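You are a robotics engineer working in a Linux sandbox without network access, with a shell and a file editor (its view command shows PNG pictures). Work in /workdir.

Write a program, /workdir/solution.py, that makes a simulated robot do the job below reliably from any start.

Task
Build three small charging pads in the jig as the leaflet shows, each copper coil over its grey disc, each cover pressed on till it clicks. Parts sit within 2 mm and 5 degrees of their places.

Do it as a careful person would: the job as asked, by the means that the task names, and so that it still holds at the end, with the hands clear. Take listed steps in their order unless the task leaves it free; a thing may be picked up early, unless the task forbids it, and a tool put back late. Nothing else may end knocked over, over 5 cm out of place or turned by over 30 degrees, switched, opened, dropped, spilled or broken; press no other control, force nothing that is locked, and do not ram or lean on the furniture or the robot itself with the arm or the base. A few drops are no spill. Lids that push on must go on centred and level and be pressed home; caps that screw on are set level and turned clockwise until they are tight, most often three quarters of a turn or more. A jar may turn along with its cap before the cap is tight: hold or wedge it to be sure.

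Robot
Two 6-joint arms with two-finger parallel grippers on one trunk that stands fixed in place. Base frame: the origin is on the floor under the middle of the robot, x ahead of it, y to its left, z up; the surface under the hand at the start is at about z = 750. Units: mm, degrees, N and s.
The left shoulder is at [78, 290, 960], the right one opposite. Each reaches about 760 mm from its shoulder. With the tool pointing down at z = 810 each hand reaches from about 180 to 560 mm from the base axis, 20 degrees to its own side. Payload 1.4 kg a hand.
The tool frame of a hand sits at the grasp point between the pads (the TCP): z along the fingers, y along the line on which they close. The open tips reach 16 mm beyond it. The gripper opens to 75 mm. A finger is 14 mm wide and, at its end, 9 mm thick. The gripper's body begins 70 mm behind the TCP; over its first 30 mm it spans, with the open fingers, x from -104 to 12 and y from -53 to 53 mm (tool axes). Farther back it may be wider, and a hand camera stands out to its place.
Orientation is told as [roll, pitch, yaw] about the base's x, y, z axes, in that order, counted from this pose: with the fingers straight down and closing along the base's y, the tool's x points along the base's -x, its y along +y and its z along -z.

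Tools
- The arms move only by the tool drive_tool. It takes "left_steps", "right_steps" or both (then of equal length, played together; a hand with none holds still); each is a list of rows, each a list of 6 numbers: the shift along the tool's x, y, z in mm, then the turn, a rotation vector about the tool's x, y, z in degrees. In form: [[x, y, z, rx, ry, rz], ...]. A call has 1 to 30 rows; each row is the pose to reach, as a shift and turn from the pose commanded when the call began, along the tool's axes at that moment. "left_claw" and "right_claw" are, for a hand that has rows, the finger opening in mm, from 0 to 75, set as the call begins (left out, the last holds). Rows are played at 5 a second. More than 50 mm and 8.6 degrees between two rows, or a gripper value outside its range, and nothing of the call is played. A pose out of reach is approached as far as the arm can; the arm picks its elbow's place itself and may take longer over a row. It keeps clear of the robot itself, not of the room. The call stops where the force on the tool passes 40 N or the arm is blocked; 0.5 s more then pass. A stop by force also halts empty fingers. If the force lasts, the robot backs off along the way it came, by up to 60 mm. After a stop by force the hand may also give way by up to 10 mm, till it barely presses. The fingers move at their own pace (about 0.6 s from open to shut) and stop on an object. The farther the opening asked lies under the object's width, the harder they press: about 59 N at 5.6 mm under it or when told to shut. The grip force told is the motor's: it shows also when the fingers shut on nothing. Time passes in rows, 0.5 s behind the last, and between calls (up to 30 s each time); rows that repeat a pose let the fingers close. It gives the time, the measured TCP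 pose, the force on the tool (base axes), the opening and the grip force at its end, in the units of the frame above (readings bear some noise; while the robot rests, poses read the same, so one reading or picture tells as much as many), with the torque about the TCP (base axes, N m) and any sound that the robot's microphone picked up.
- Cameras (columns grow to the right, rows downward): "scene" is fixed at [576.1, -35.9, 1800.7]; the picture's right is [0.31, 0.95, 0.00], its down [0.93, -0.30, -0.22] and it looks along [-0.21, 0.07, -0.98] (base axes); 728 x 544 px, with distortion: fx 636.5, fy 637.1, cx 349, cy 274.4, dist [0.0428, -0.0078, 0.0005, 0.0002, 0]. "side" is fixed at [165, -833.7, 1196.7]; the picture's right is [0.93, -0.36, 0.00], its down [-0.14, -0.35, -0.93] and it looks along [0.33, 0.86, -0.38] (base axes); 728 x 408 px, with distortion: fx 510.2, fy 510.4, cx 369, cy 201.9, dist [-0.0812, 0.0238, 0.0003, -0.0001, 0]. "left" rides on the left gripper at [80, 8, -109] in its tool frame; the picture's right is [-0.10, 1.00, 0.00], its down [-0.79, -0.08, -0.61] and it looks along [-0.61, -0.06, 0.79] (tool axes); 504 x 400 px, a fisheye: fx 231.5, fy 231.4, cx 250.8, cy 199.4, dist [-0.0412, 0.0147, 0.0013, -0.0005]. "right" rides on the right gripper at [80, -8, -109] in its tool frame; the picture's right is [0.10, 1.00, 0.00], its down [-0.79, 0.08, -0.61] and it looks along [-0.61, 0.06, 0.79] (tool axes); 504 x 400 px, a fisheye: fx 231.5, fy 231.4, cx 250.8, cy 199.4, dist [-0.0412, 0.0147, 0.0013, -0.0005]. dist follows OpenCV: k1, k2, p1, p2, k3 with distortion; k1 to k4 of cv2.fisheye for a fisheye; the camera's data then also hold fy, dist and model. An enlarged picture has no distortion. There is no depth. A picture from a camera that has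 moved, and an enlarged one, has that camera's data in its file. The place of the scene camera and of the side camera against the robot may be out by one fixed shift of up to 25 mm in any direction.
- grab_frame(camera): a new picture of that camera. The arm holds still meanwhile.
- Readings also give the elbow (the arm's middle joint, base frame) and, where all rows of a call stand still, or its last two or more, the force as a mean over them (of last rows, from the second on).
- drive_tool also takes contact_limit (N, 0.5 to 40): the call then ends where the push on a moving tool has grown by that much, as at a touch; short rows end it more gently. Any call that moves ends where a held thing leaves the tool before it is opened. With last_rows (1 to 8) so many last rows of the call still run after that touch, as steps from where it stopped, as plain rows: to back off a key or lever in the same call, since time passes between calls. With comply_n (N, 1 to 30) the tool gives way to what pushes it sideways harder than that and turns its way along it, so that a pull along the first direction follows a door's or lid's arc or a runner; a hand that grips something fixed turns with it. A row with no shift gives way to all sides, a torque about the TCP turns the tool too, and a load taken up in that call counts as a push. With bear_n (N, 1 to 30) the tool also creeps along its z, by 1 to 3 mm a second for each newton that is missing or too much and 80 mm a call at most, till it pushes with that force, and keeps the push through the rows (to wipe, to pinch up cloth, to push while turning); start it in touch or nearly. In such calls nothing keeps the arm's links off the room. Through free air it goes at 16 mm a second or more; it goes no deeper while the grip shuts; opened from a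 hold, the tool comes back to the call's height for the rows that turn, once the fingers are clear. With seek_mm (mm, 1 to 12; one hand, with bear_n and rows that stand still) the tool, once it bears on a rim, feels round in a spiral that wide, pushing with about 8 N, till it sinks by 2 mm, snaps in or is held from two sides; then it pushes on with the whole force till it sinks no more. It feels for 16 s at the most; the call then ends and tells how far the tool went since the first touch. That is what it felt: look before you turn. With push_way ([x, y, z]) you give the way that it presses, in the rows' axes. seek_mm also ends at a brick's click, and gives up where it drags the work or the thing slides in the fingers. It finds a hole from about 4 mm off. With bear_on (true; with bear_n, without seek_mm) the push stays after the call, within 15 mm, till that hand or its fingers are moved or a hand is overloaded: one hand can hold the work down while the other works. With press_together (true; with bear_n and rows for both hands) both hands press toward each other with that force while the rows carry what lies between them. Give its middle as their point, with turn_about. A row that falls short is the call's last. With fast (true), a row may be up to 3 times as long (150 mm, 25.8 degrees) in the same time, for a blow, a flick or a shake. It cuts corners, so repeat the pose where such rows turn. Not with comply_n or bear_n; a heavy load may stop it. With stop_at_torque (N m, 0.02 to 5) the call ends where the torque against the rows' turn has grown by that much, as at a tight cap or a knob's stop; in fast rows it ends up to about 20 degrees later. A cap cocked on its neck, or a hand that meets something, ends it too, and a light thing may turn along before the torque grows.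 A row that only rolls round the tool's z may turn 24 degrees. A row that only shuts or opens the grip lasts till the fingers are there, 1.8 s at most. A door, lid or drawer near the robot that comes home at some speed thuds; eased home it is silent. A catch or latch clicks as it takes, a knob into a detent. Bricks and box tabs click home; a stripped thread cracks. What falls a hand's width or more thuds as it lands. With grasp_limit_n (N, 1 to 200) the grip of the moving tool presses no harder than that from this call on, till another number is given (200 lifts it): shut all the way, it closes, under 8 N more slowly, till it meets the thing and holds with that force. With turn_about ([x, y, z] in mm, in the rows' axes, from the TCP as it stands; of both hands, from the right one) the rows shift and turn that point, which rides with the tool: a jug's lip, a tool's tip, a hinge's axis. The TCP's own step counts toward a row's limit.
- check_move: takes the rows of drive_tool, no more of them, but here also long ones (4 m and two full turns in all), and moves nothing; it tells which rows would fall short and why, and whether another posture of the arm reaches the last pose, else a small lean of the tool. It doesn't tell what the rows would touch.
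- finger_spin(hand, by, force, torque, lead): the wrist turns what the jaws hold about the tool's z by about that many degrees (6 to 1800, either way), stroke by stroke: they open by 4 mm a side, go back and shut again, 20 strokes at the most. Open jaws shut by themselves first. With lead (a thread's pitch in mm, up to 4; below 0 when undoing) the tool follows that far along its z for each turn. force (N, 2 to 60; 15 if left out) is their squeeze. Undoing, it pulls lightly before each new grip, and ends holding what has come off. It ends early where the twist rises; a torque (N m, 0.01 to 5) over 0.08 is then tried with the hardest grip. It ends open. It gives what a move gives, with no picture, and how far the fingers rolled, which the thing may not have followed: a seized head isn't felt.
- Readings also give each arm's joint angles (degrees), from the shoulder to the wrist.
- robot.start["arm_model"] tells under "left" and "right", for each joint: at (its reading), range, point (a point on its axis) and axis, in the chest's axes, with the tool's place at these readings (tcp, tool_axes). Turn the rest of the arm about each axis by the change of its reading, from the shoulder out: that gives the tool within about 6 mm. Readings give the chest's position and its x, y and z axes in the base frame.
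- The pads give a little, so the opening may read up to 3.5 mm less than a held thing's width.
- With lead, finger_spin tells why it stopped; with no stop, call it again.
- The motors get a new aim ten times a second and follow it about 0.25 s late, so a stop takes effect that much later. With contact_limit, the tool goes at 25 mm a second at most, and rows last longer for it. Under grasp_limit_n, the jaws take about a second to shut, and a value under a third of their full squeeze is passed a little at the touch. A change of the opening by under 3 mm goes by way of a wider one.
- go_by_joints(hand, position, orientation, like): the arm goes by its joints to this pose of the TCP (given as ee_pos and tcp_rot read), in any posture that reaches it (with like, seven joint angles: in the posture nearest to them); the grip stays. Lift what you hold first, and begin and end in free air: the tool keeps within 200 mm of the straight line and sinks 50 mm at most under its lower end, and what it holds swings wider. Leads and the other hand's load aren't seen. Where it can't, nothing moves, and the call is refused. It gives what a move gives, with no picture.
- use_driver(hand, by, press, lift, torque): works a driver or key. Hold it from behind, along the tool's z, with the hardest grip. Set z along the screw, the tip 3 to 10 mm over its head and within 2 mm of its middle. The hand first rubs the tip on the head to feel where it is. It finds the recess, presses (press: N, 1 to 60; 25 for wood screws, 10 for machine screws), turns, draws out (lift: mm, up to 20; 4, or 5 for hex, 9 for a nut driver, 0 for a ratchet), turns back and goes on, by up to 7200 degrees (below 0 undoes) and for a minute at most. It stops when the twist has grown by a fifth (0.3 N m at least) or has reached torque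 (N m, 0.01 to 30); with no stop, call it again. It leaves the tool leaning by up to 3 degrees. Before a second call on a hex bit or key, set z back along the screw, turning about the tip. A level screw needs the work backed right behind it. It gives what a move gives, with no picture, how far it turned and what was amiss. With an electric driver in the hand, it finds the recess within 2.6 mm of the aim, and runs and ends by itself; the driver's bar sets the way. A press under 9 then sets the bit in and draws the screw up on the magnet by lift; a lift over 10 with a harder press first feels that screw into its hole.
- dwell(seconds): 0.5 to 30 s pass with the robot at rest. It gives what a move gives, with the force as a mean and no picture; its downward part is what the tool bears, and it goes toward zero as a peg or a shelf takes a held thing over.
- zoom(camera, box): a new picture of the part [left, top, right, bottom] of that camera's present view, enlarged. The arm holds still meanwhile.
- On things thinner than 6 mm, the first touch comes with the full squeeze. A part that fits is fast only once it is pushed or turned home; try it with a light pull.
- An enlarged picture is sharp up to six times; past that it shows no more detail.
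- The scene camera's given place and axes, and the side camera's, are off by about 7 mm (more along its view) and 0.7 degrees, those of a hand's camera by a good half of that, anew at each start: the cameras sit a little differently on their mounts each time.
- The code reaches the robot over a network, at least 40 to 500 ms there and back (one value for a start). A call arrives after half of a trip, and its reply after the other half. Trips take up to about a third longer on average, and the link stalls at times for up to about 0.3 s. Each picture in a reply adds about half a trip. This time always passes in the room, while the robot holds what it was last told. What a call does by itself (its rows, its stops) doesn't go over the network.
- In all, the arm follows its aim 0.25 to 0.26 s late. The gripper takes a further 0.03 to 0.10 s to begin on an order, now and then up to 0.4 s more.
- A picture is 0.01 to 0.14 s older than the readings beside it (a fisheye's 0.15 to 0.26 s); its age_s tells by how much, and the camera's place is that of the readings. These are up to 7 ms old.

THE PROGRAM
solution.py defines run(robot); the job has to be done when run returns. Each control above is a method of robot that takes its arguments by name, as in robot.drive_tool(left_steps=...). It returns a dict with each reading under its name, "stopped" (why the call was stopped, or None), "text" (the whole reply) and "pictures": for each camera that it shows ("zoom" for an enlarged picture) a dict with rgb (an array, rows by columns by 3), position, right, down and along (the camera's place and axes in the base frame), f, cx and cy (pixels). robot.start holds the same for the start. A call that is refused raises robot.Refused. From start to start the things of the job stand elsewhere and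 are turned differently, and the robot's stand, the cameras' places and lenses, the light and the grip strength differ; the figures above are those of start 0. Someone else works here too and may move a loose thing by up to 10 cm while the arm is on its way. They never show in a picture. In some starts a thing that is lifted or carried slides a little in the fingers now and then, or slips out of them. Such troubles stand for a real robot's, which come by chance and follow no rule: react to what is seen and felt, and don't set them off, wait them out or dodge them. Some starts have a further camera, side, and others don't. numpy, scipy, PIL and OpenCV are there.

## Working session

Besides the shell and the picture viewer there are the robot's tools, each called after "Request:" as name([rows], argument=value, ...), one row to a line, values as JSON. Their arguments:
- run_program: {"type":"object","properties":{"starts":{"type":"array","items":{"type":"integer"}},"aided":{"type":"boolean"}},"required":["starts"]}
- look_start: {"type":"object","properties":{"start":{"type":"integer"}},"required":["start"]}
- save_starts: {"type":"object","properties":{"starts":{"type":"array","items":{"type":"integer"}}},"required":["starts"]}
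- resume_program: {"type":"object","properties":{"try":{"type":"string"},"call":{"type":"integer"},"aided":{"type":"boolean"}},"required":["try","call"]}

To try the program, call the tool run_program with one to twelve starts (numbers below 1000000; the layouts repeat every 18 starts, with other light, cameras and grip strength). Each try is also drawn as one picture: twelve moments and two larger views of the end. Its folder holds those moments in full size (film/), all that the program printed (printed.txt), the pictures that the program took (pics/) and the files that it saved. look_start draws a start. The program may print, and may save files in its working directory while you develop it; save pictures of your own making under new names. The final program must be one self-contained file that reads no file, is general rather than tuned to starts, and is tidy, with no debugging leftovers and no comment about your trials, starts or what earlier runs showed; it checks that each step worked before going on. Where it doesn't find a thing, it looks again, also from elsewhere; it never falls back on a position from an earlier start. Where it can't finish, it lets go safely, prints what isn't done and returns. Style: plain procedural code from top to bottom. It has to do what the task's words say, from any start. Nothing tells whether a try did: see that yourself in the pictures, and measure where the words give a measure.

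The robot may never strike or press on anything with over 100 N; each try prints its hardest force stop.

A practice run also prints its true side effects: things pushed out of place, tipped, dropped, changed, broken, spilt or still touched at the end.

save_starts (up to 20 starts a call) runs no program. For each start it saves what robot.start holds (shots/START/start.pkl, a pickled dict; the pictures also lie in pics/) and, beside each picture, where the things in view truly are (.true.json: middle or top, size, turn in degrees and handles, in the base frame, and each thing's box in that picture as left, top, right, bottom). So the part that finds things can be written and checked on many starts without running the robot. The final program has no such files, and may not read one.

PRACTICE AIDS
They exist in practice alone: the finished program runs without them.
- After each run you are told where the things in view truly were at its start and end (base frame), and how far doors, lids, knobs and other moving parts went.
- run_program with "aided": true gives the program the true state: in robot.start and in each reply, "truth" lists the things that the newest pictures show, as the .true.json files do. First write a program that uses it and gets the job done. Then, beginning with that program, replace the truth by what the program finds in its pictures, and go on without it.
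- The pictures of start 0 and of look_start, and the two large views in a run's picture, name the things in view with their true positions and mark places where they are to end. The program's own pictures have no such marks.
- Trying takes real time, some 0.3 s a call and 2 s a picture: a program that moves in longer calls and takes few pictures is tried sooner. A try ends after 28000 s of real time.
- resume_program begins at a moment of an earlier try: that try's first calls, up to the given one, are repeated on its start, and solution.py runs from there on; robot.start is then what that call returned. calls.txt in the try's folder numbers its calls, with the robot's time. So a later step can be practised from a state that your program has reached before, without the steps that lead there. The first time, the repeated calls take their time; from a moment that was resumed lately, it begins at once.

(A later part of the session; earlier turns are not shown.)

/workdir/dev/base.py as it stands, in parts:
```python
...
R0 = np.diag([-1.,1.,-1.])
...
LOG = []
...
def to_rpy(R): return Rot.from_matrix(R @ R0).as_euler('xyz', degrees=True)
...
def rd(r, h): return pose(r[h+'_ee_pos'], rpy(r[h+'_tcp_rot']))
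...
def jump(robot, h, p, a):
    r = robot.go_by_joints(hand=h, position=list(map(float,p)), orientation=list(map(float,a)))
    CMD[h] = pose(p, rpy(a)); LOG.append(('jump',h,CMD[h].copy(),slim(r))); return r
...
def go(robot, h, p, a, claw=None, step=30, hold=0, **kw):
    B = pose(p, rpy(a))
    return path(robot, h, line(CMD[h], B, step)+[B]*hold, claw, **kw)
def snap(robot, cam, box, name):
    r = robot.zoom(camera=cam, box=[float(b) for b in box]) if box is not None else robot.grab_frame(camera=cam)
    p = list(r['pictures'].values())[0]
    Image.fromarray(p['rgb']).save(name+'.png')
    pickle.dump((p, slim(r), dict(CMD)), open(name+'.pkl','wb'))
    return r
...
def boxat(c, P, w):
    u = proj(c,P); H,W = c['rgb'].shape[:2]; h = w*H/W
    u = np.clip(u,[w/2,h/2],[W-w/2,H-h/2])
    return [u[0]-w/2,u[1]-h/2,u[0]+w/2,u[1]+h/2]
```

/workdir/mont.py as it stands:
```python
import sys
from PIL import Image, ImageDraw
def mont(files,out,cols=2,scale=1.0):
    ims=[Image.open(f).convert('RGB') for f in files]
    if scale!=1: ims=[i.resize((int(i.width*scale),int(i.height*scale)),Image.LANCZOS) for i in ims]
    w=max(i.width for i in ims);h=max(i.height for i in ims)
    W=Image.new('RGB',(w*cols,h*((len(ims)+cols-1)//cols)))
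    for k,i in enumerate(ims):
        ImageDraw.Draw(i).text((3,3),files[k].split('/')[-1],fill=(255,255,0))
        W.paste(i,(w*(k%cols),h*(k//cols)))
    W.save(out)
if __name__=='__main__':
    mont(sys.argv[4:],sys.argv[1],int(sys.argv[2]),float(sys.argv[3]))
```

View /workdir/a.png

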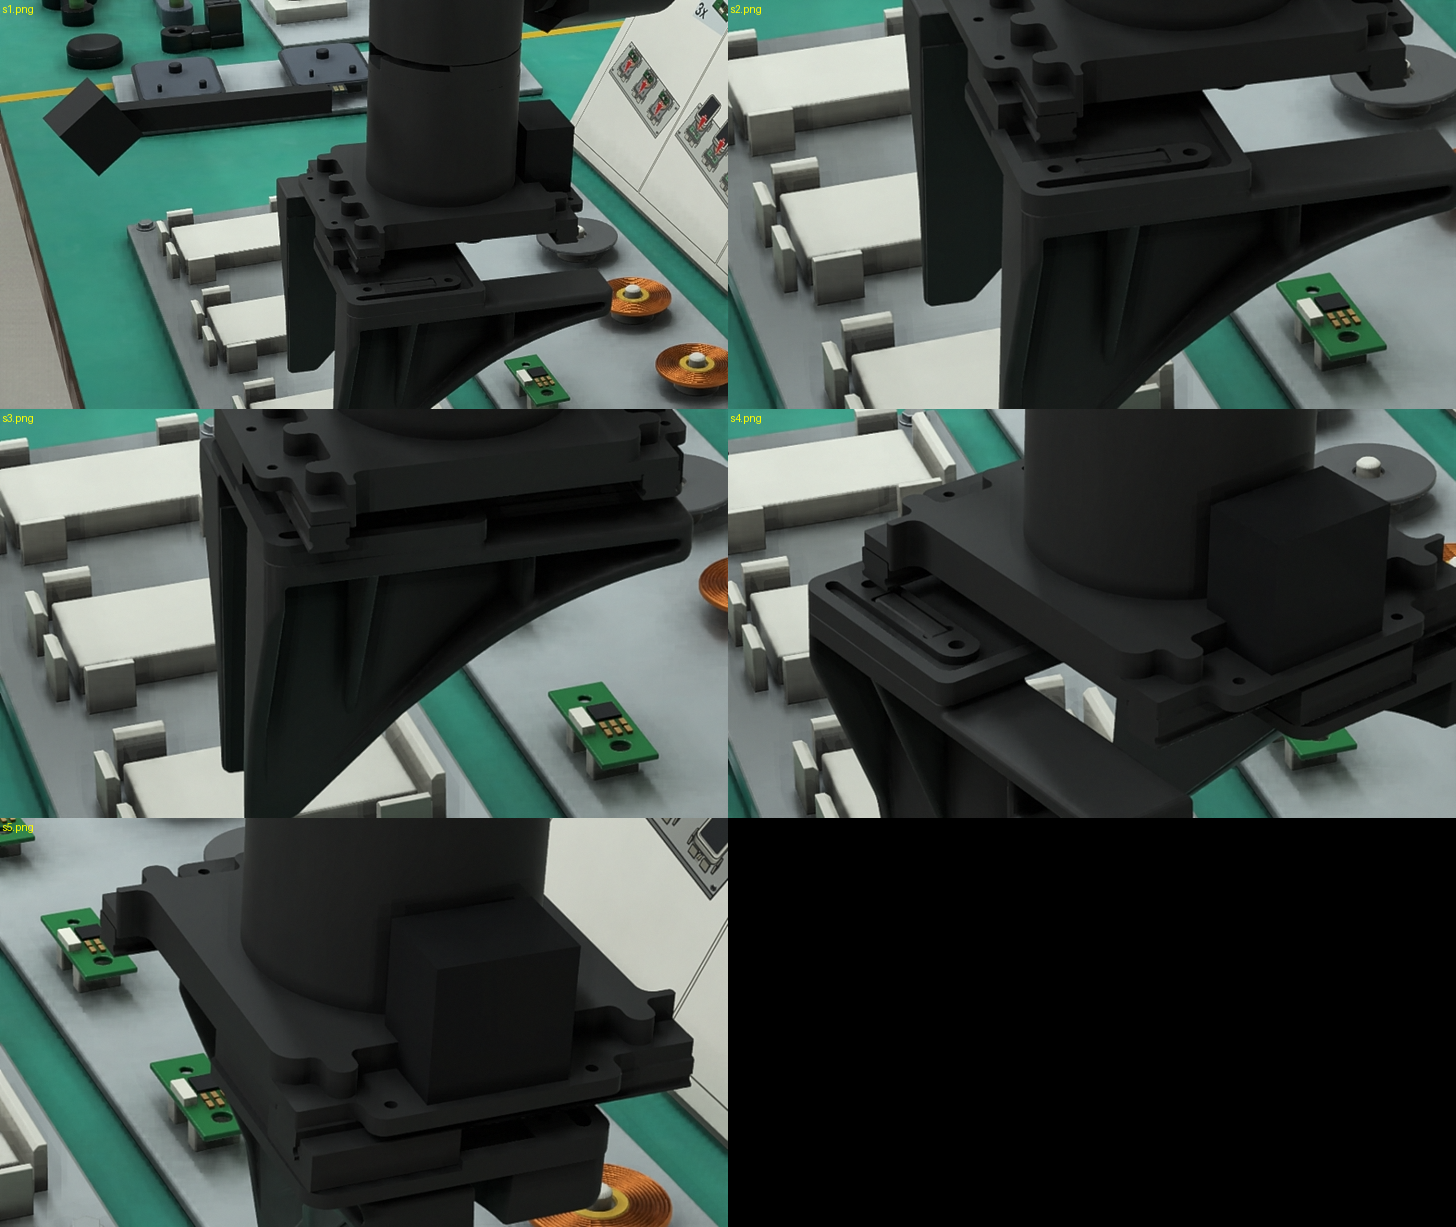

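View /workdir/b.png

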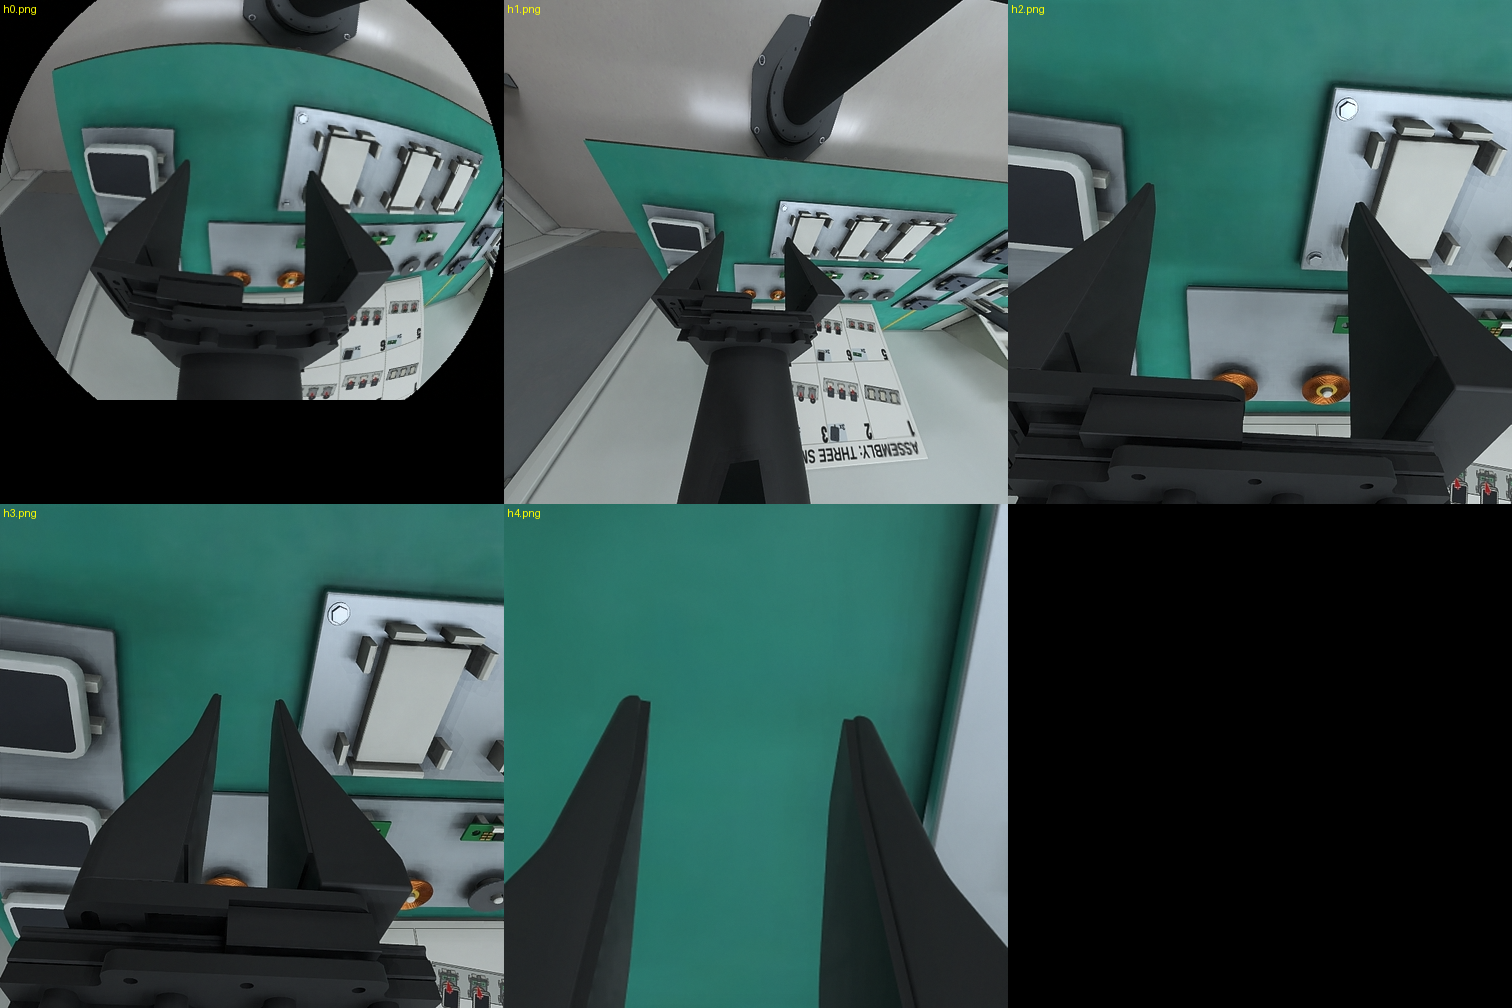

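```bash
cd /workdir; cat >> dev/base.py <<'E'
def fish(c, r, h, P):
    T = rd(r,h); T0 = rd(c['_r'],h)
    D = T @ np.linalg.inv(T0)
    pos = D[:3,:3]@c['position']+D[:3,3]
    d = D[:3,:3].T @ (np.asarray(P,float)-pos)
    x,y,z = d@c['right'], d@c['down'], d@c['along']
    rr = np.hypot(x,y); th = np.arctan2(rr,z); k=c['dist']
    td = th*(1+k[0]*th**2+k[1]*th**4+k[2]*th**6+k[3]*th**8)
    return np.array([c['cx']+c['f']*td*x/rr, c['cy']+c['fy']*td*y/rr])
def hbox(robot, r, h, P, w):
    c = dict(robot.start['pictures'][h]); c['_r']=robot.start
    u = np.clip(fish(c,r,h,P),[w/2,w/2],[504-w/2,400-w/2])
    return [u[0]-w/2,u[1]-w/2,u[0]+w/2,u[1]+w/2]
E
cat dev/base.py > solution.py; cat >> solution.py <<'E'
def run(robot):
    side = robot.start['pictures']['side']
    n=[0]
    def view(h,P,yaw,pitch,z,back,ws,name):
        R = Rot.from_euler('z',yaw,degrees=True).as_matrix()@Rot.from_euler('y',-pitch,degrees=True).as_matrix()@R0
        d = np.array([np.cos(np.radians(yaw)),np.sin(np.radians(yaw))])
        p = [P[0]+back*d[0],P[1]+back*d[1],z]
        r = go(robot,h,[p[0],p[1],max(z,850)],to_rpy(R),claw=75,step=40)
        r = go(robot,h,p,to_rpy(R),hold=2)
        for w in ws:
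            snap(robot,h,hbox(robot,r,h,P,w),f'{name}_{n[0]:02d}'); n[0]+=1
    jump(robot,'right',[300,-400,950],[0,0,0])
    jump(robot,'left',[365,333,870],[0,0,0])
    S=[365,333,770]
    view('left',S,0,0,835,20,[170],'shell')
    view('left',S,0,25,830,0,[170,90],'shell')
    view('left',S,45,15,830,0,[170],'shell')
    view('left',S,86,0,835,30,[170],'shell')
    view('left',S,86,30,830,0,[150,80],'shell')
    view('left',S,-60,25,830,0,[170],'shell')
    view('left',[527,177,767],0,25,830,0,[110],'disc')
    view('left',[450,86,767],0,25,830,0,[100],'pcb')
    view('left',[450,86,767],0,0,830,30,[100],'pcb')
    view('left',[450,86,767],-70,20,830,0,[100],'pcb')
    J=[340,90,767]
    view('left',J,0,0,850,30,[170,300],'jig')
    view('left',J,0,25,835,0,[170],'jig')
    view('left',J,-80,20,835,0,[170,300],'jig')
    view('left',J,-40,10,835,20,[170,300],'jig')
    go(robot,'left',[300,400,950],[0,0,0],step=45)
    snap(robot,'side',boxat(side,[345,-110,767],120),'side_jig')
    snap(robot,'side',boxat(side,[364,-322,767],120),'side_cover')
    snap(robot,'side',boxat(side,[490,-130,767],120),'side_peg')
    snap(robot,'side',boxat(side,[420,330,767],120),'side_shell')
    sc = robot.start['pictures']['scene']
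    snap(robot,'scene',boxat(sc,[345,-10,767],240),'scene_jig')
    for k in (-1,0,1): snap(robot,'scene',boxat(sc,[345,-10+100*k,767],120),f'scene_jig{k+1}')
    C=[364,-322,770]
    view('right',C,0,0,835,20,[170],'cover')
    view('right',C,0,30,830,0,[170],'cover')
    view('right',C,-90,25,830,0,[170],'cover')
    view('right',C,45,15,830,0,[170],'cover')
    view('right',[529,-203,767],0,25,830,0,[110],'coil')
    view('right',[340,-110,767],70,20,835,0,[170,300],'jig')
    view('right',[340,-110,767],0,0,835,30,[170,300],'jig')
    pickle.dump(LOG,open('log.pkl','wb'))
E
```

```text
(no output)
```

Request:
run_program(starts=[0])

```text
start 0: the program ran to its end; ended at 86 s after 81 calls; force stops 0; side effects: none; picture: runs/004_start0/film.png
truly, at the start (base frame, mm): bottom shell middle [365.0, 333.0, 771.0], turned -4.0 degrees; ferrite disc middle [526.0, 177.0, 767.0], turned -90.0 degrees; copper coil middle [528.0, -51.0, 767.0], turned -90.0 degrees; circuit board middle [450.0, 86.0, 768.0], turned -90.0 degrees; bottom shell middle [465.0, 326.0, 771.0], turned -4.0 degrees; ferrite disc middle [527.0, 101.0, 767.0], turned -90.0 degrees; copper coil middle [529.0, -127.0, 767.0], turned -90.0 degrees; circuit board middle [451.0, -14.0, 768.0], turned -90.0 degrees; bottom shell middle [565.0, 320.0, 771.0], turned -4.0 degrees; ferrite disc middle [527.0, 25.0, 767.0], turned -90.0 degrees; copper coil middle [529.0, -203.0, 767.0], turned -90.0 degrees; circuit board middle [452.0, -114.0, 768.0], turned -90.0 degrees; top cover middle [364.0, -322.0, 771.0], turned -4.0 degrees; top cover middle [463.0, -329.0, 771.0], turned -4.0 degrees; top cover middle [563.0, -336.0, 771.0], turned -4.0 degrees; peg board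 middle [498.0, -14.0, 761.0], turned -90.0 degrees
truly, at the end (base frame, mm): bottom shell middle [365.0, 333.0, 771.0], turned -4.0 degrees; ferrite disc middle [526.0, 177.0, 767.0], turned -90.0 degrees; copper coil middle [528.0, -51.0, 767.0], turned -90.0 degrees; circuit board middle [450.0, 86.0, 768.0], turned -90.0 degrees; bottom shell middle [465.0, 326.0, 771.0], turned -4.0 degrees; ferrite disc middle [527.0, 101.0, 767.0], turned -90.0 degrees; copper coil middle [529.0, -127.0, 767.0], turned -90.0 degrees; circuit board middle [451.0, -14.0, 768.0], turned -90.0 degrees; bottom shell middle [565.0, 320.0, 771.0], turned -4.0 degrees; ferrite disc middle [527.0, 25.0, 767.0], turned -90.0 degrees; copper coil middle [529.0, -203.0, 767.0], turned -90.0 degrees; circuit board middle [452.0, -114.0, 768.0], turned -90.0 degrees; top cover middle [364.0, -322.0, 771.0], turned -4.0 degrees; top cover middle [463.0, -329.0, 771.0], turned -4.0 degrees; top cover middle [563.0, -336.0, 771.0], turned -4.0 degrees; peg board middle [498.0, -14.0, 761.0], turned -90.0 degrees
```

```bash
cd /workdir/runs/004_start0; python3 /workdir/mont.py /workdir/a.png 4 1 shell_*.png disc*.png pcb*.png; python3 /workdir/mont.py /workdir/b.png 4 1 jig_*.png coil*.png;  python3 /workdir/mont.py /workdir/c.png 2 1 side_*.png
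```

```text
(no output)
```

View /workdir/a.png

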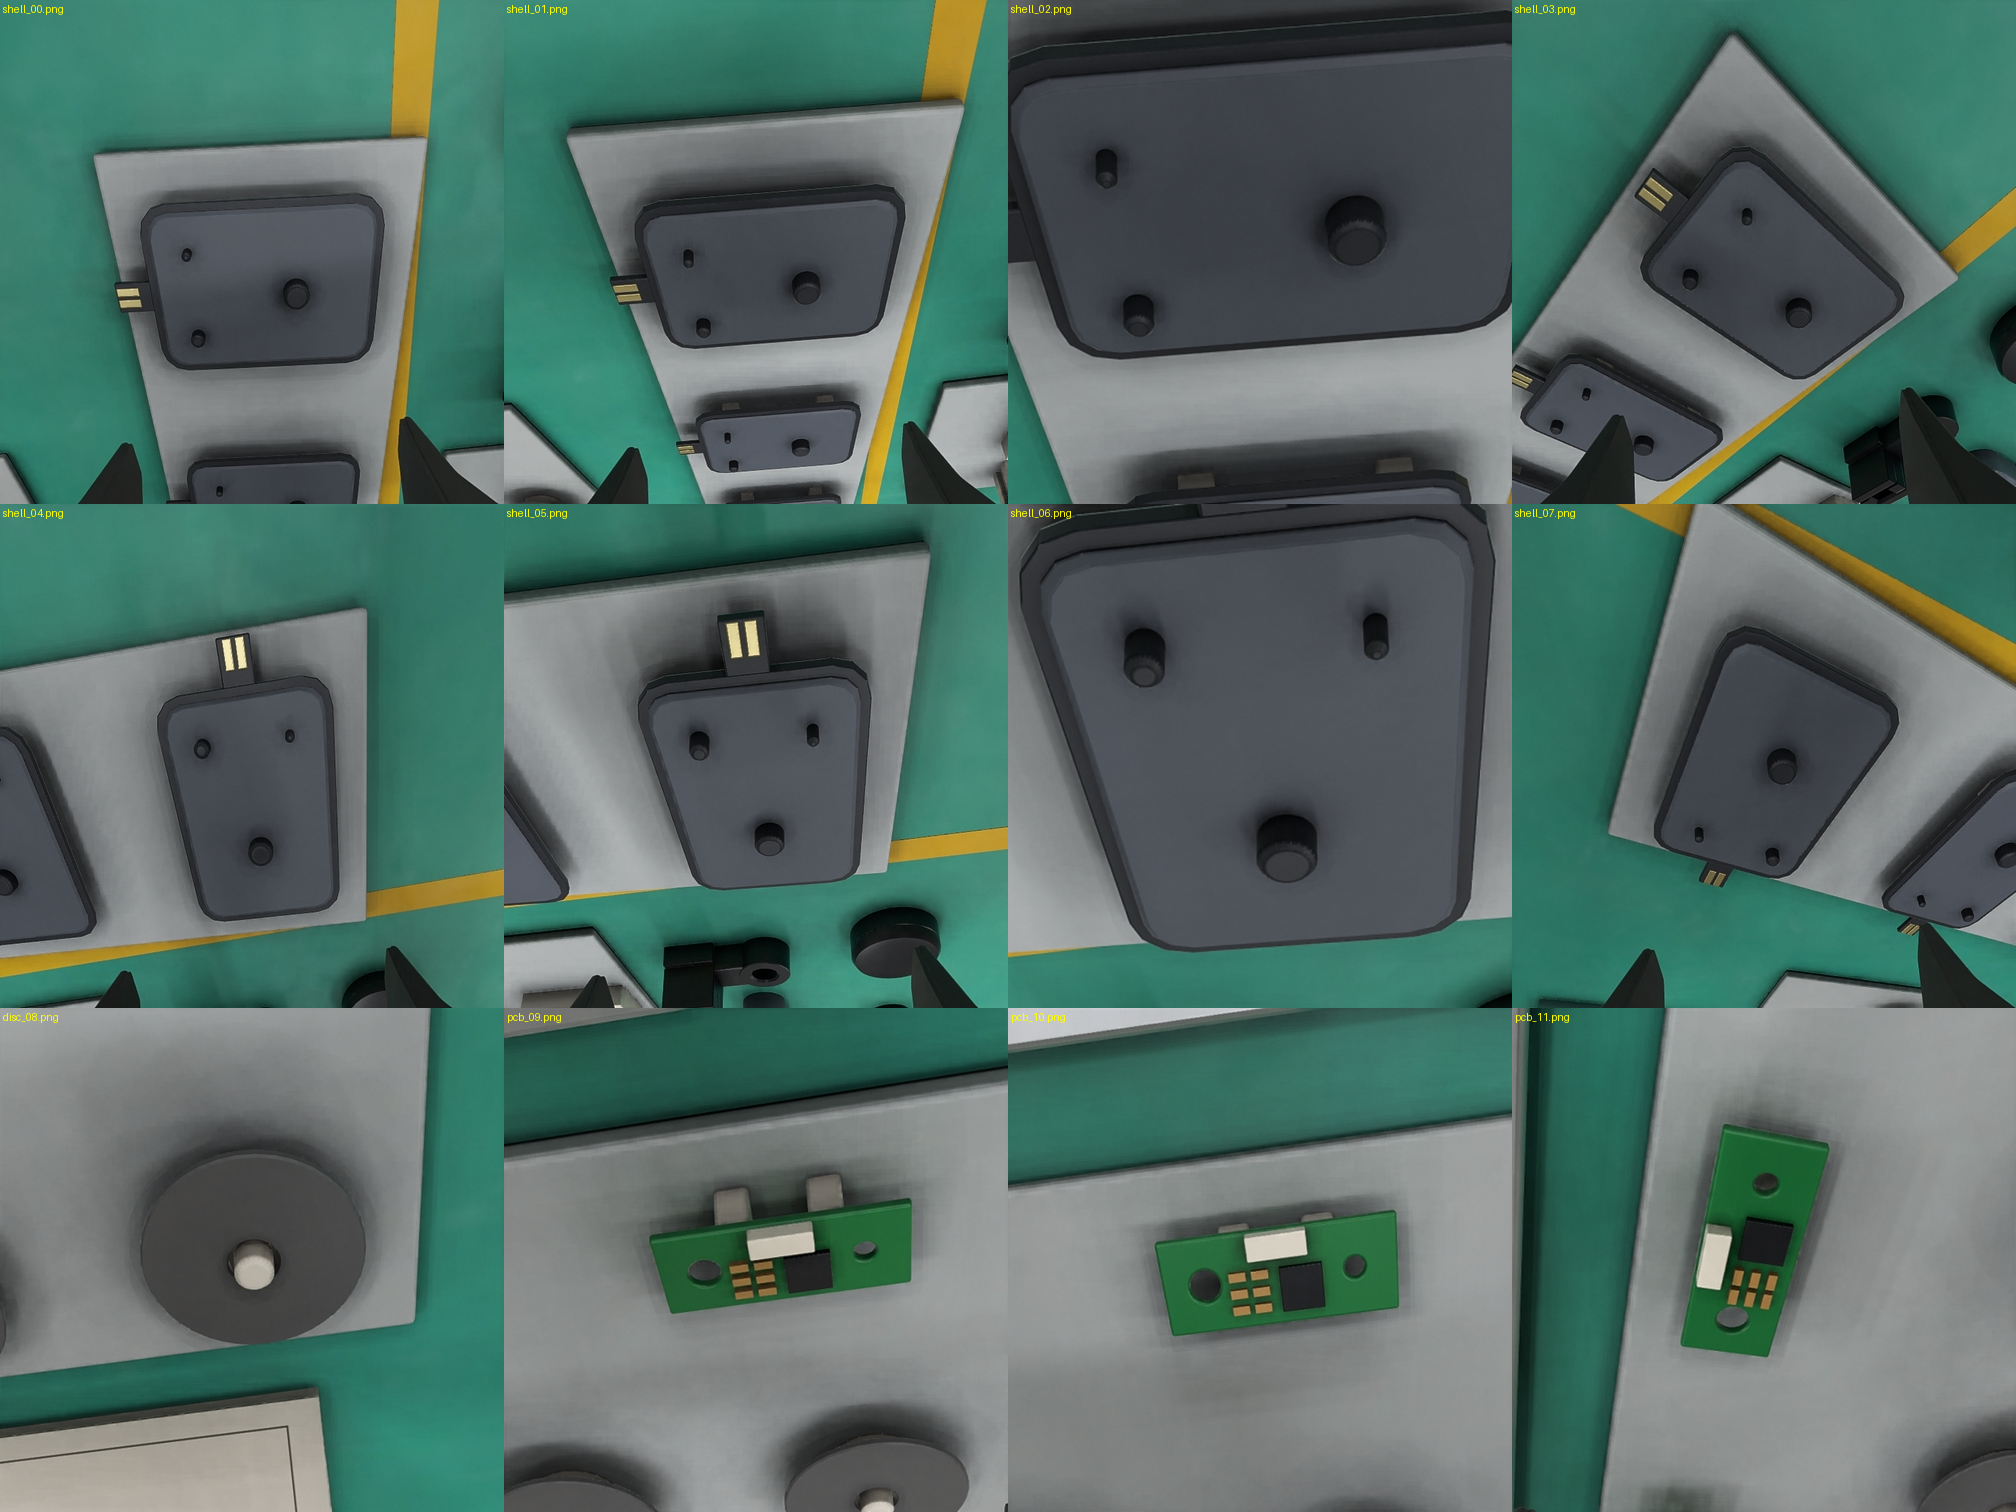

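View /workdir/b.png

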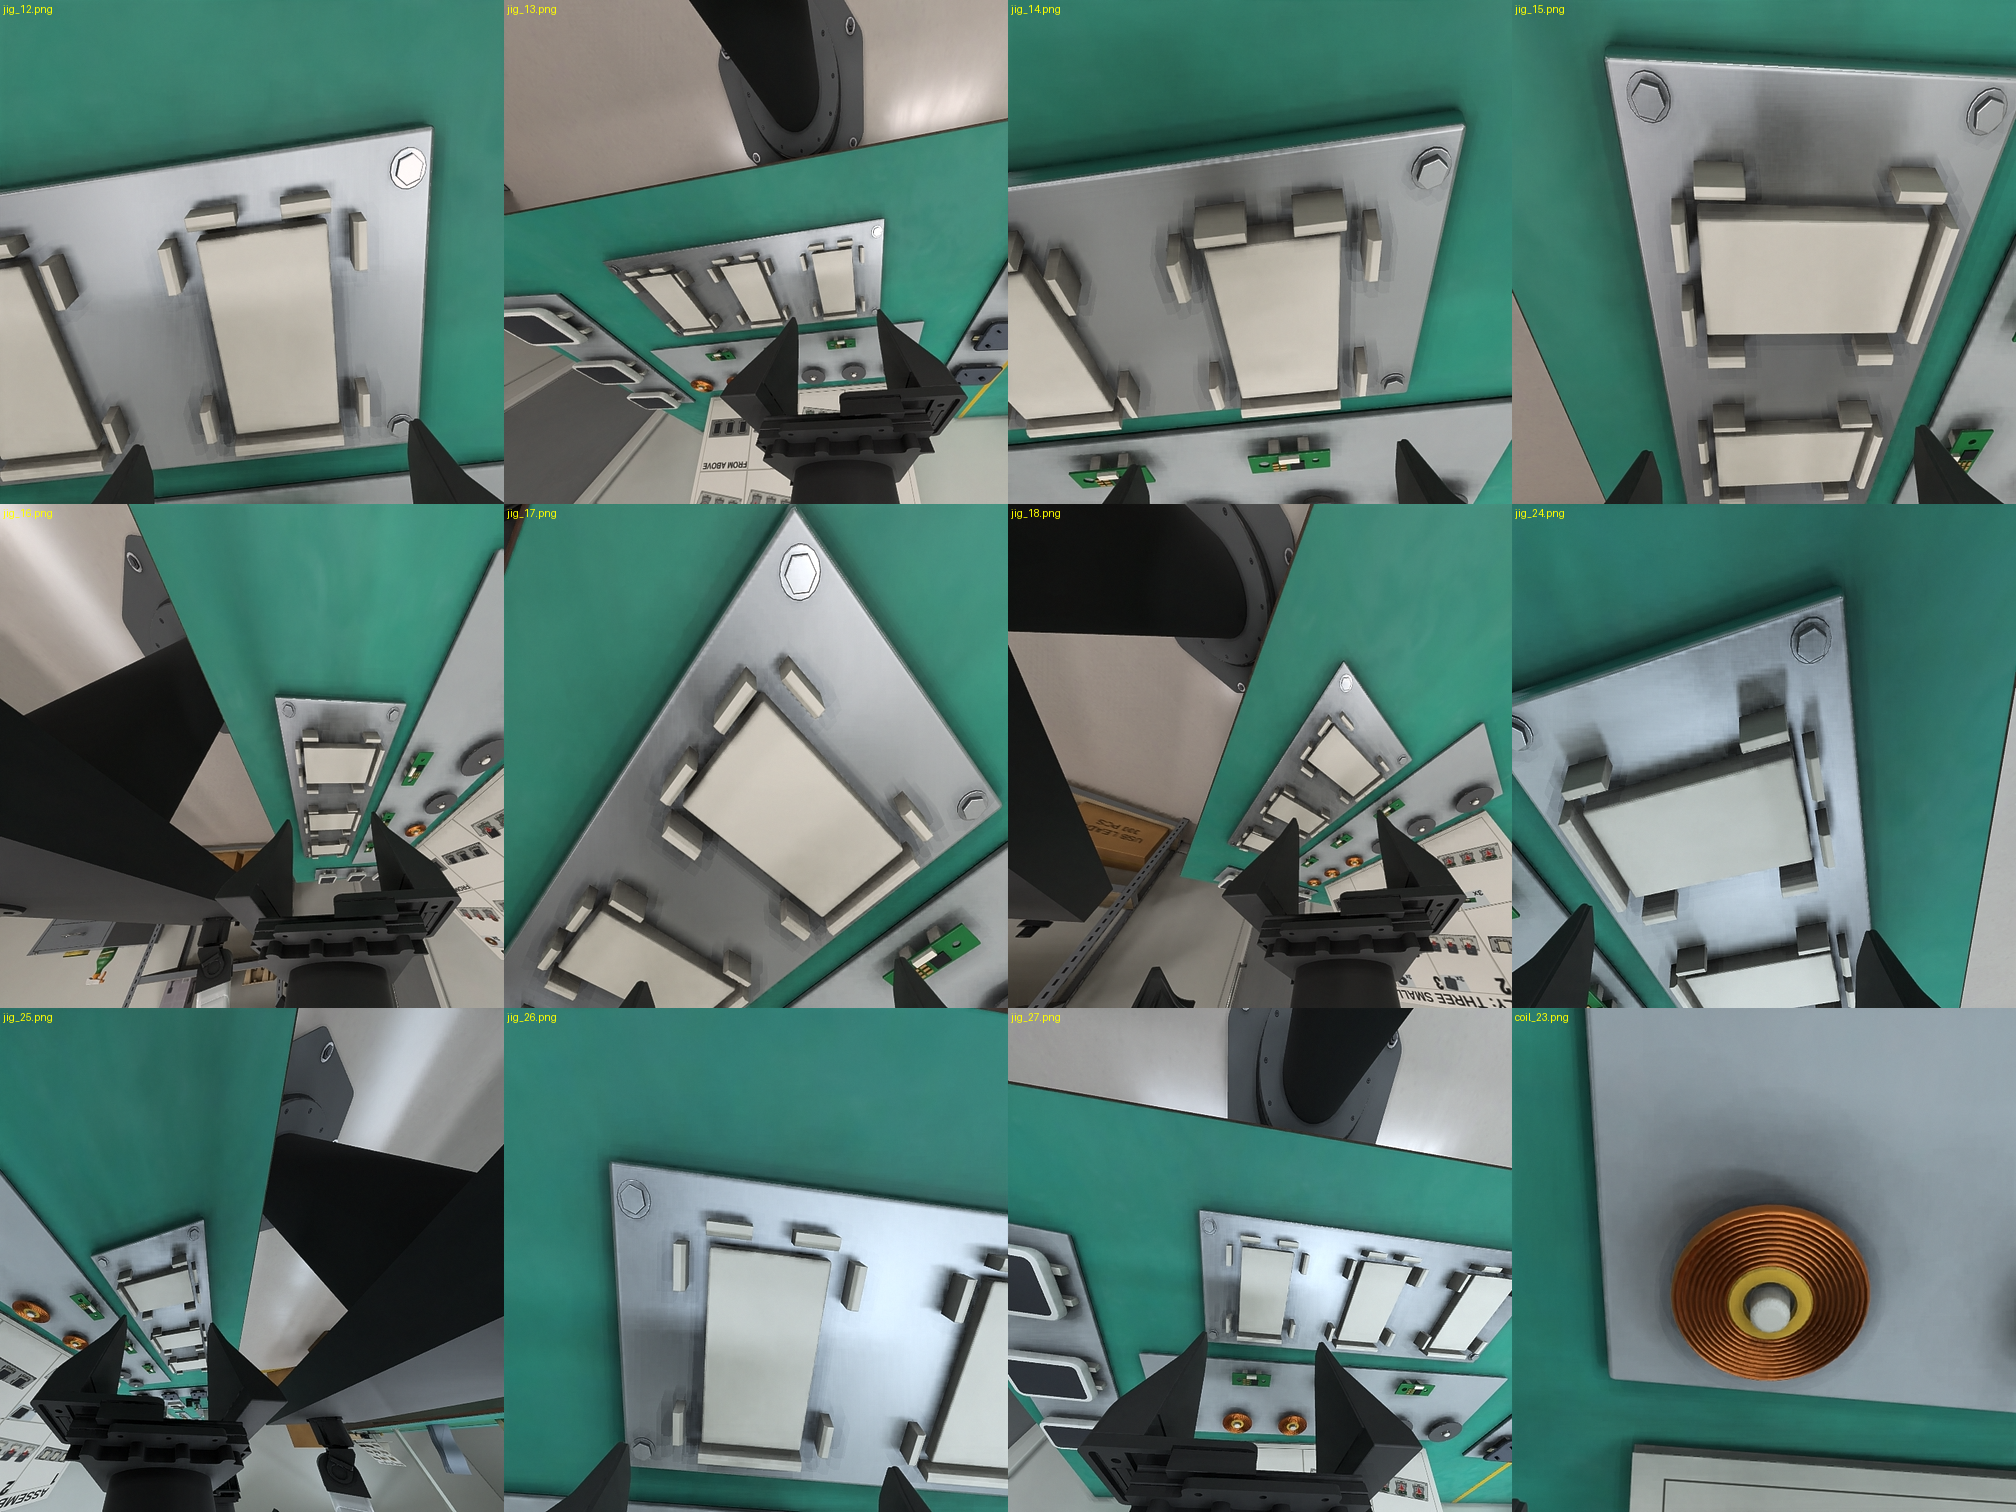

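View /workdir/c.png

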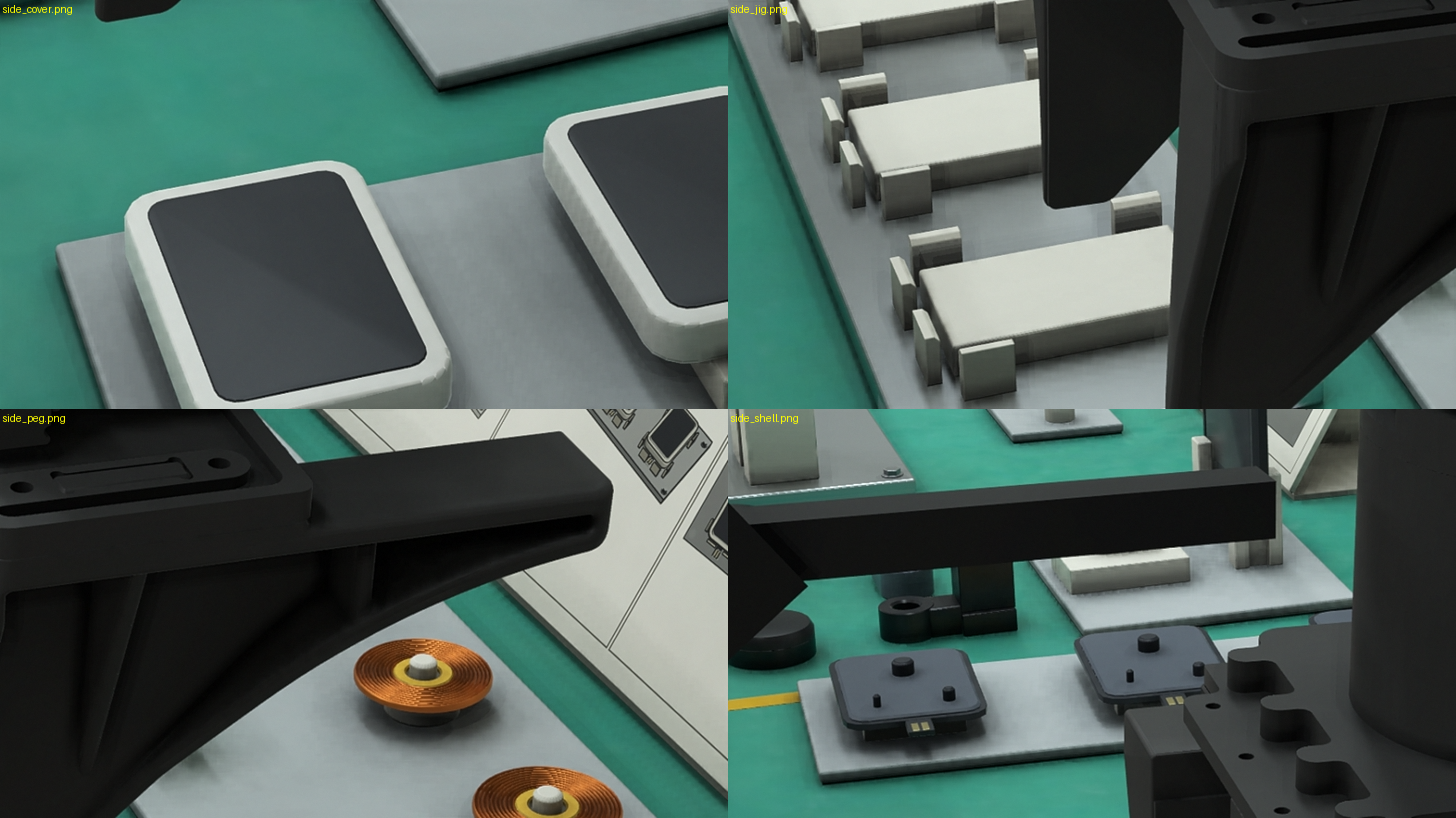

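```bash
cd /workdir; cat > dev/rect.py <<'E'
import numpy as np, cv2, pickle, json
from PIL import Image
def loadpic(f):
    if f.endswith('.pkl'): return pickle.load(open(f,'rb'))[0]
    c=json.load(open(f[:-4]+'.json')); c={k:(np.array(v) if isinstance(v,list) else v) for k,v in c.items()}; c['rgb']=np.array(Image.open(f).convert('RGB')); return c
def rect(c,o,yaw,z,w,h,s,grid=10):
    a=np.radians(yaw); ex=np.array([np.cos(a),np.sin(a),0]); ey=np.array([-np.sin(a),np.cos(a),0])
    u,v=np.meshgrid(np.arange(-w*s/2,w*s/2)/s,np.arange(-h*s/2,h*s/2)/s)
    P=np.array([o[0],o[1],z])+u[...,None]*ex-v[...,None]*ey
    d=P-c['position']; zz=d@c['along']
    im=cv2.remap(c['rgb'],(c['cx']+c['f']*(d@c['right'])/zz).astype('f4'),(c['cy']+c['f']*(d@c['down'])/zz).astype('f4'),cv2.INTER_CUBIC)
    for x in range(-int(w/2/grid)*grid,int(w/2)+1,grid):
        for y in range(-int(h/2/grid)*grid,int(h/2)+1,grid):
            cv2.drawMarker(im,(int(w*s/2+x*s),int(h*s/2-y*s)),(255,0,0),cv2.MARKER_CROSS,9 if x or y else 20)
    return im
E
cd dev; python3 -c "
from rect import *
c=loadpic('../runs/004_start0/scene_jig.pkl')
Image.fromarray(rect(c,[345,-10],-90,756,360,140,4)).save('../a.png')
c=loadpic('../runs/004_start0/scene_jig1.pkl')
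Image.fromarray(rect(c,[345,-10],-90,766,120,120,8)).save('../b.png')
"; cd ../runs/004_start0;  python3 /workdir/mont.py /workdir/c.png 4 1 cover_*.png
```

```text
(no output)
```

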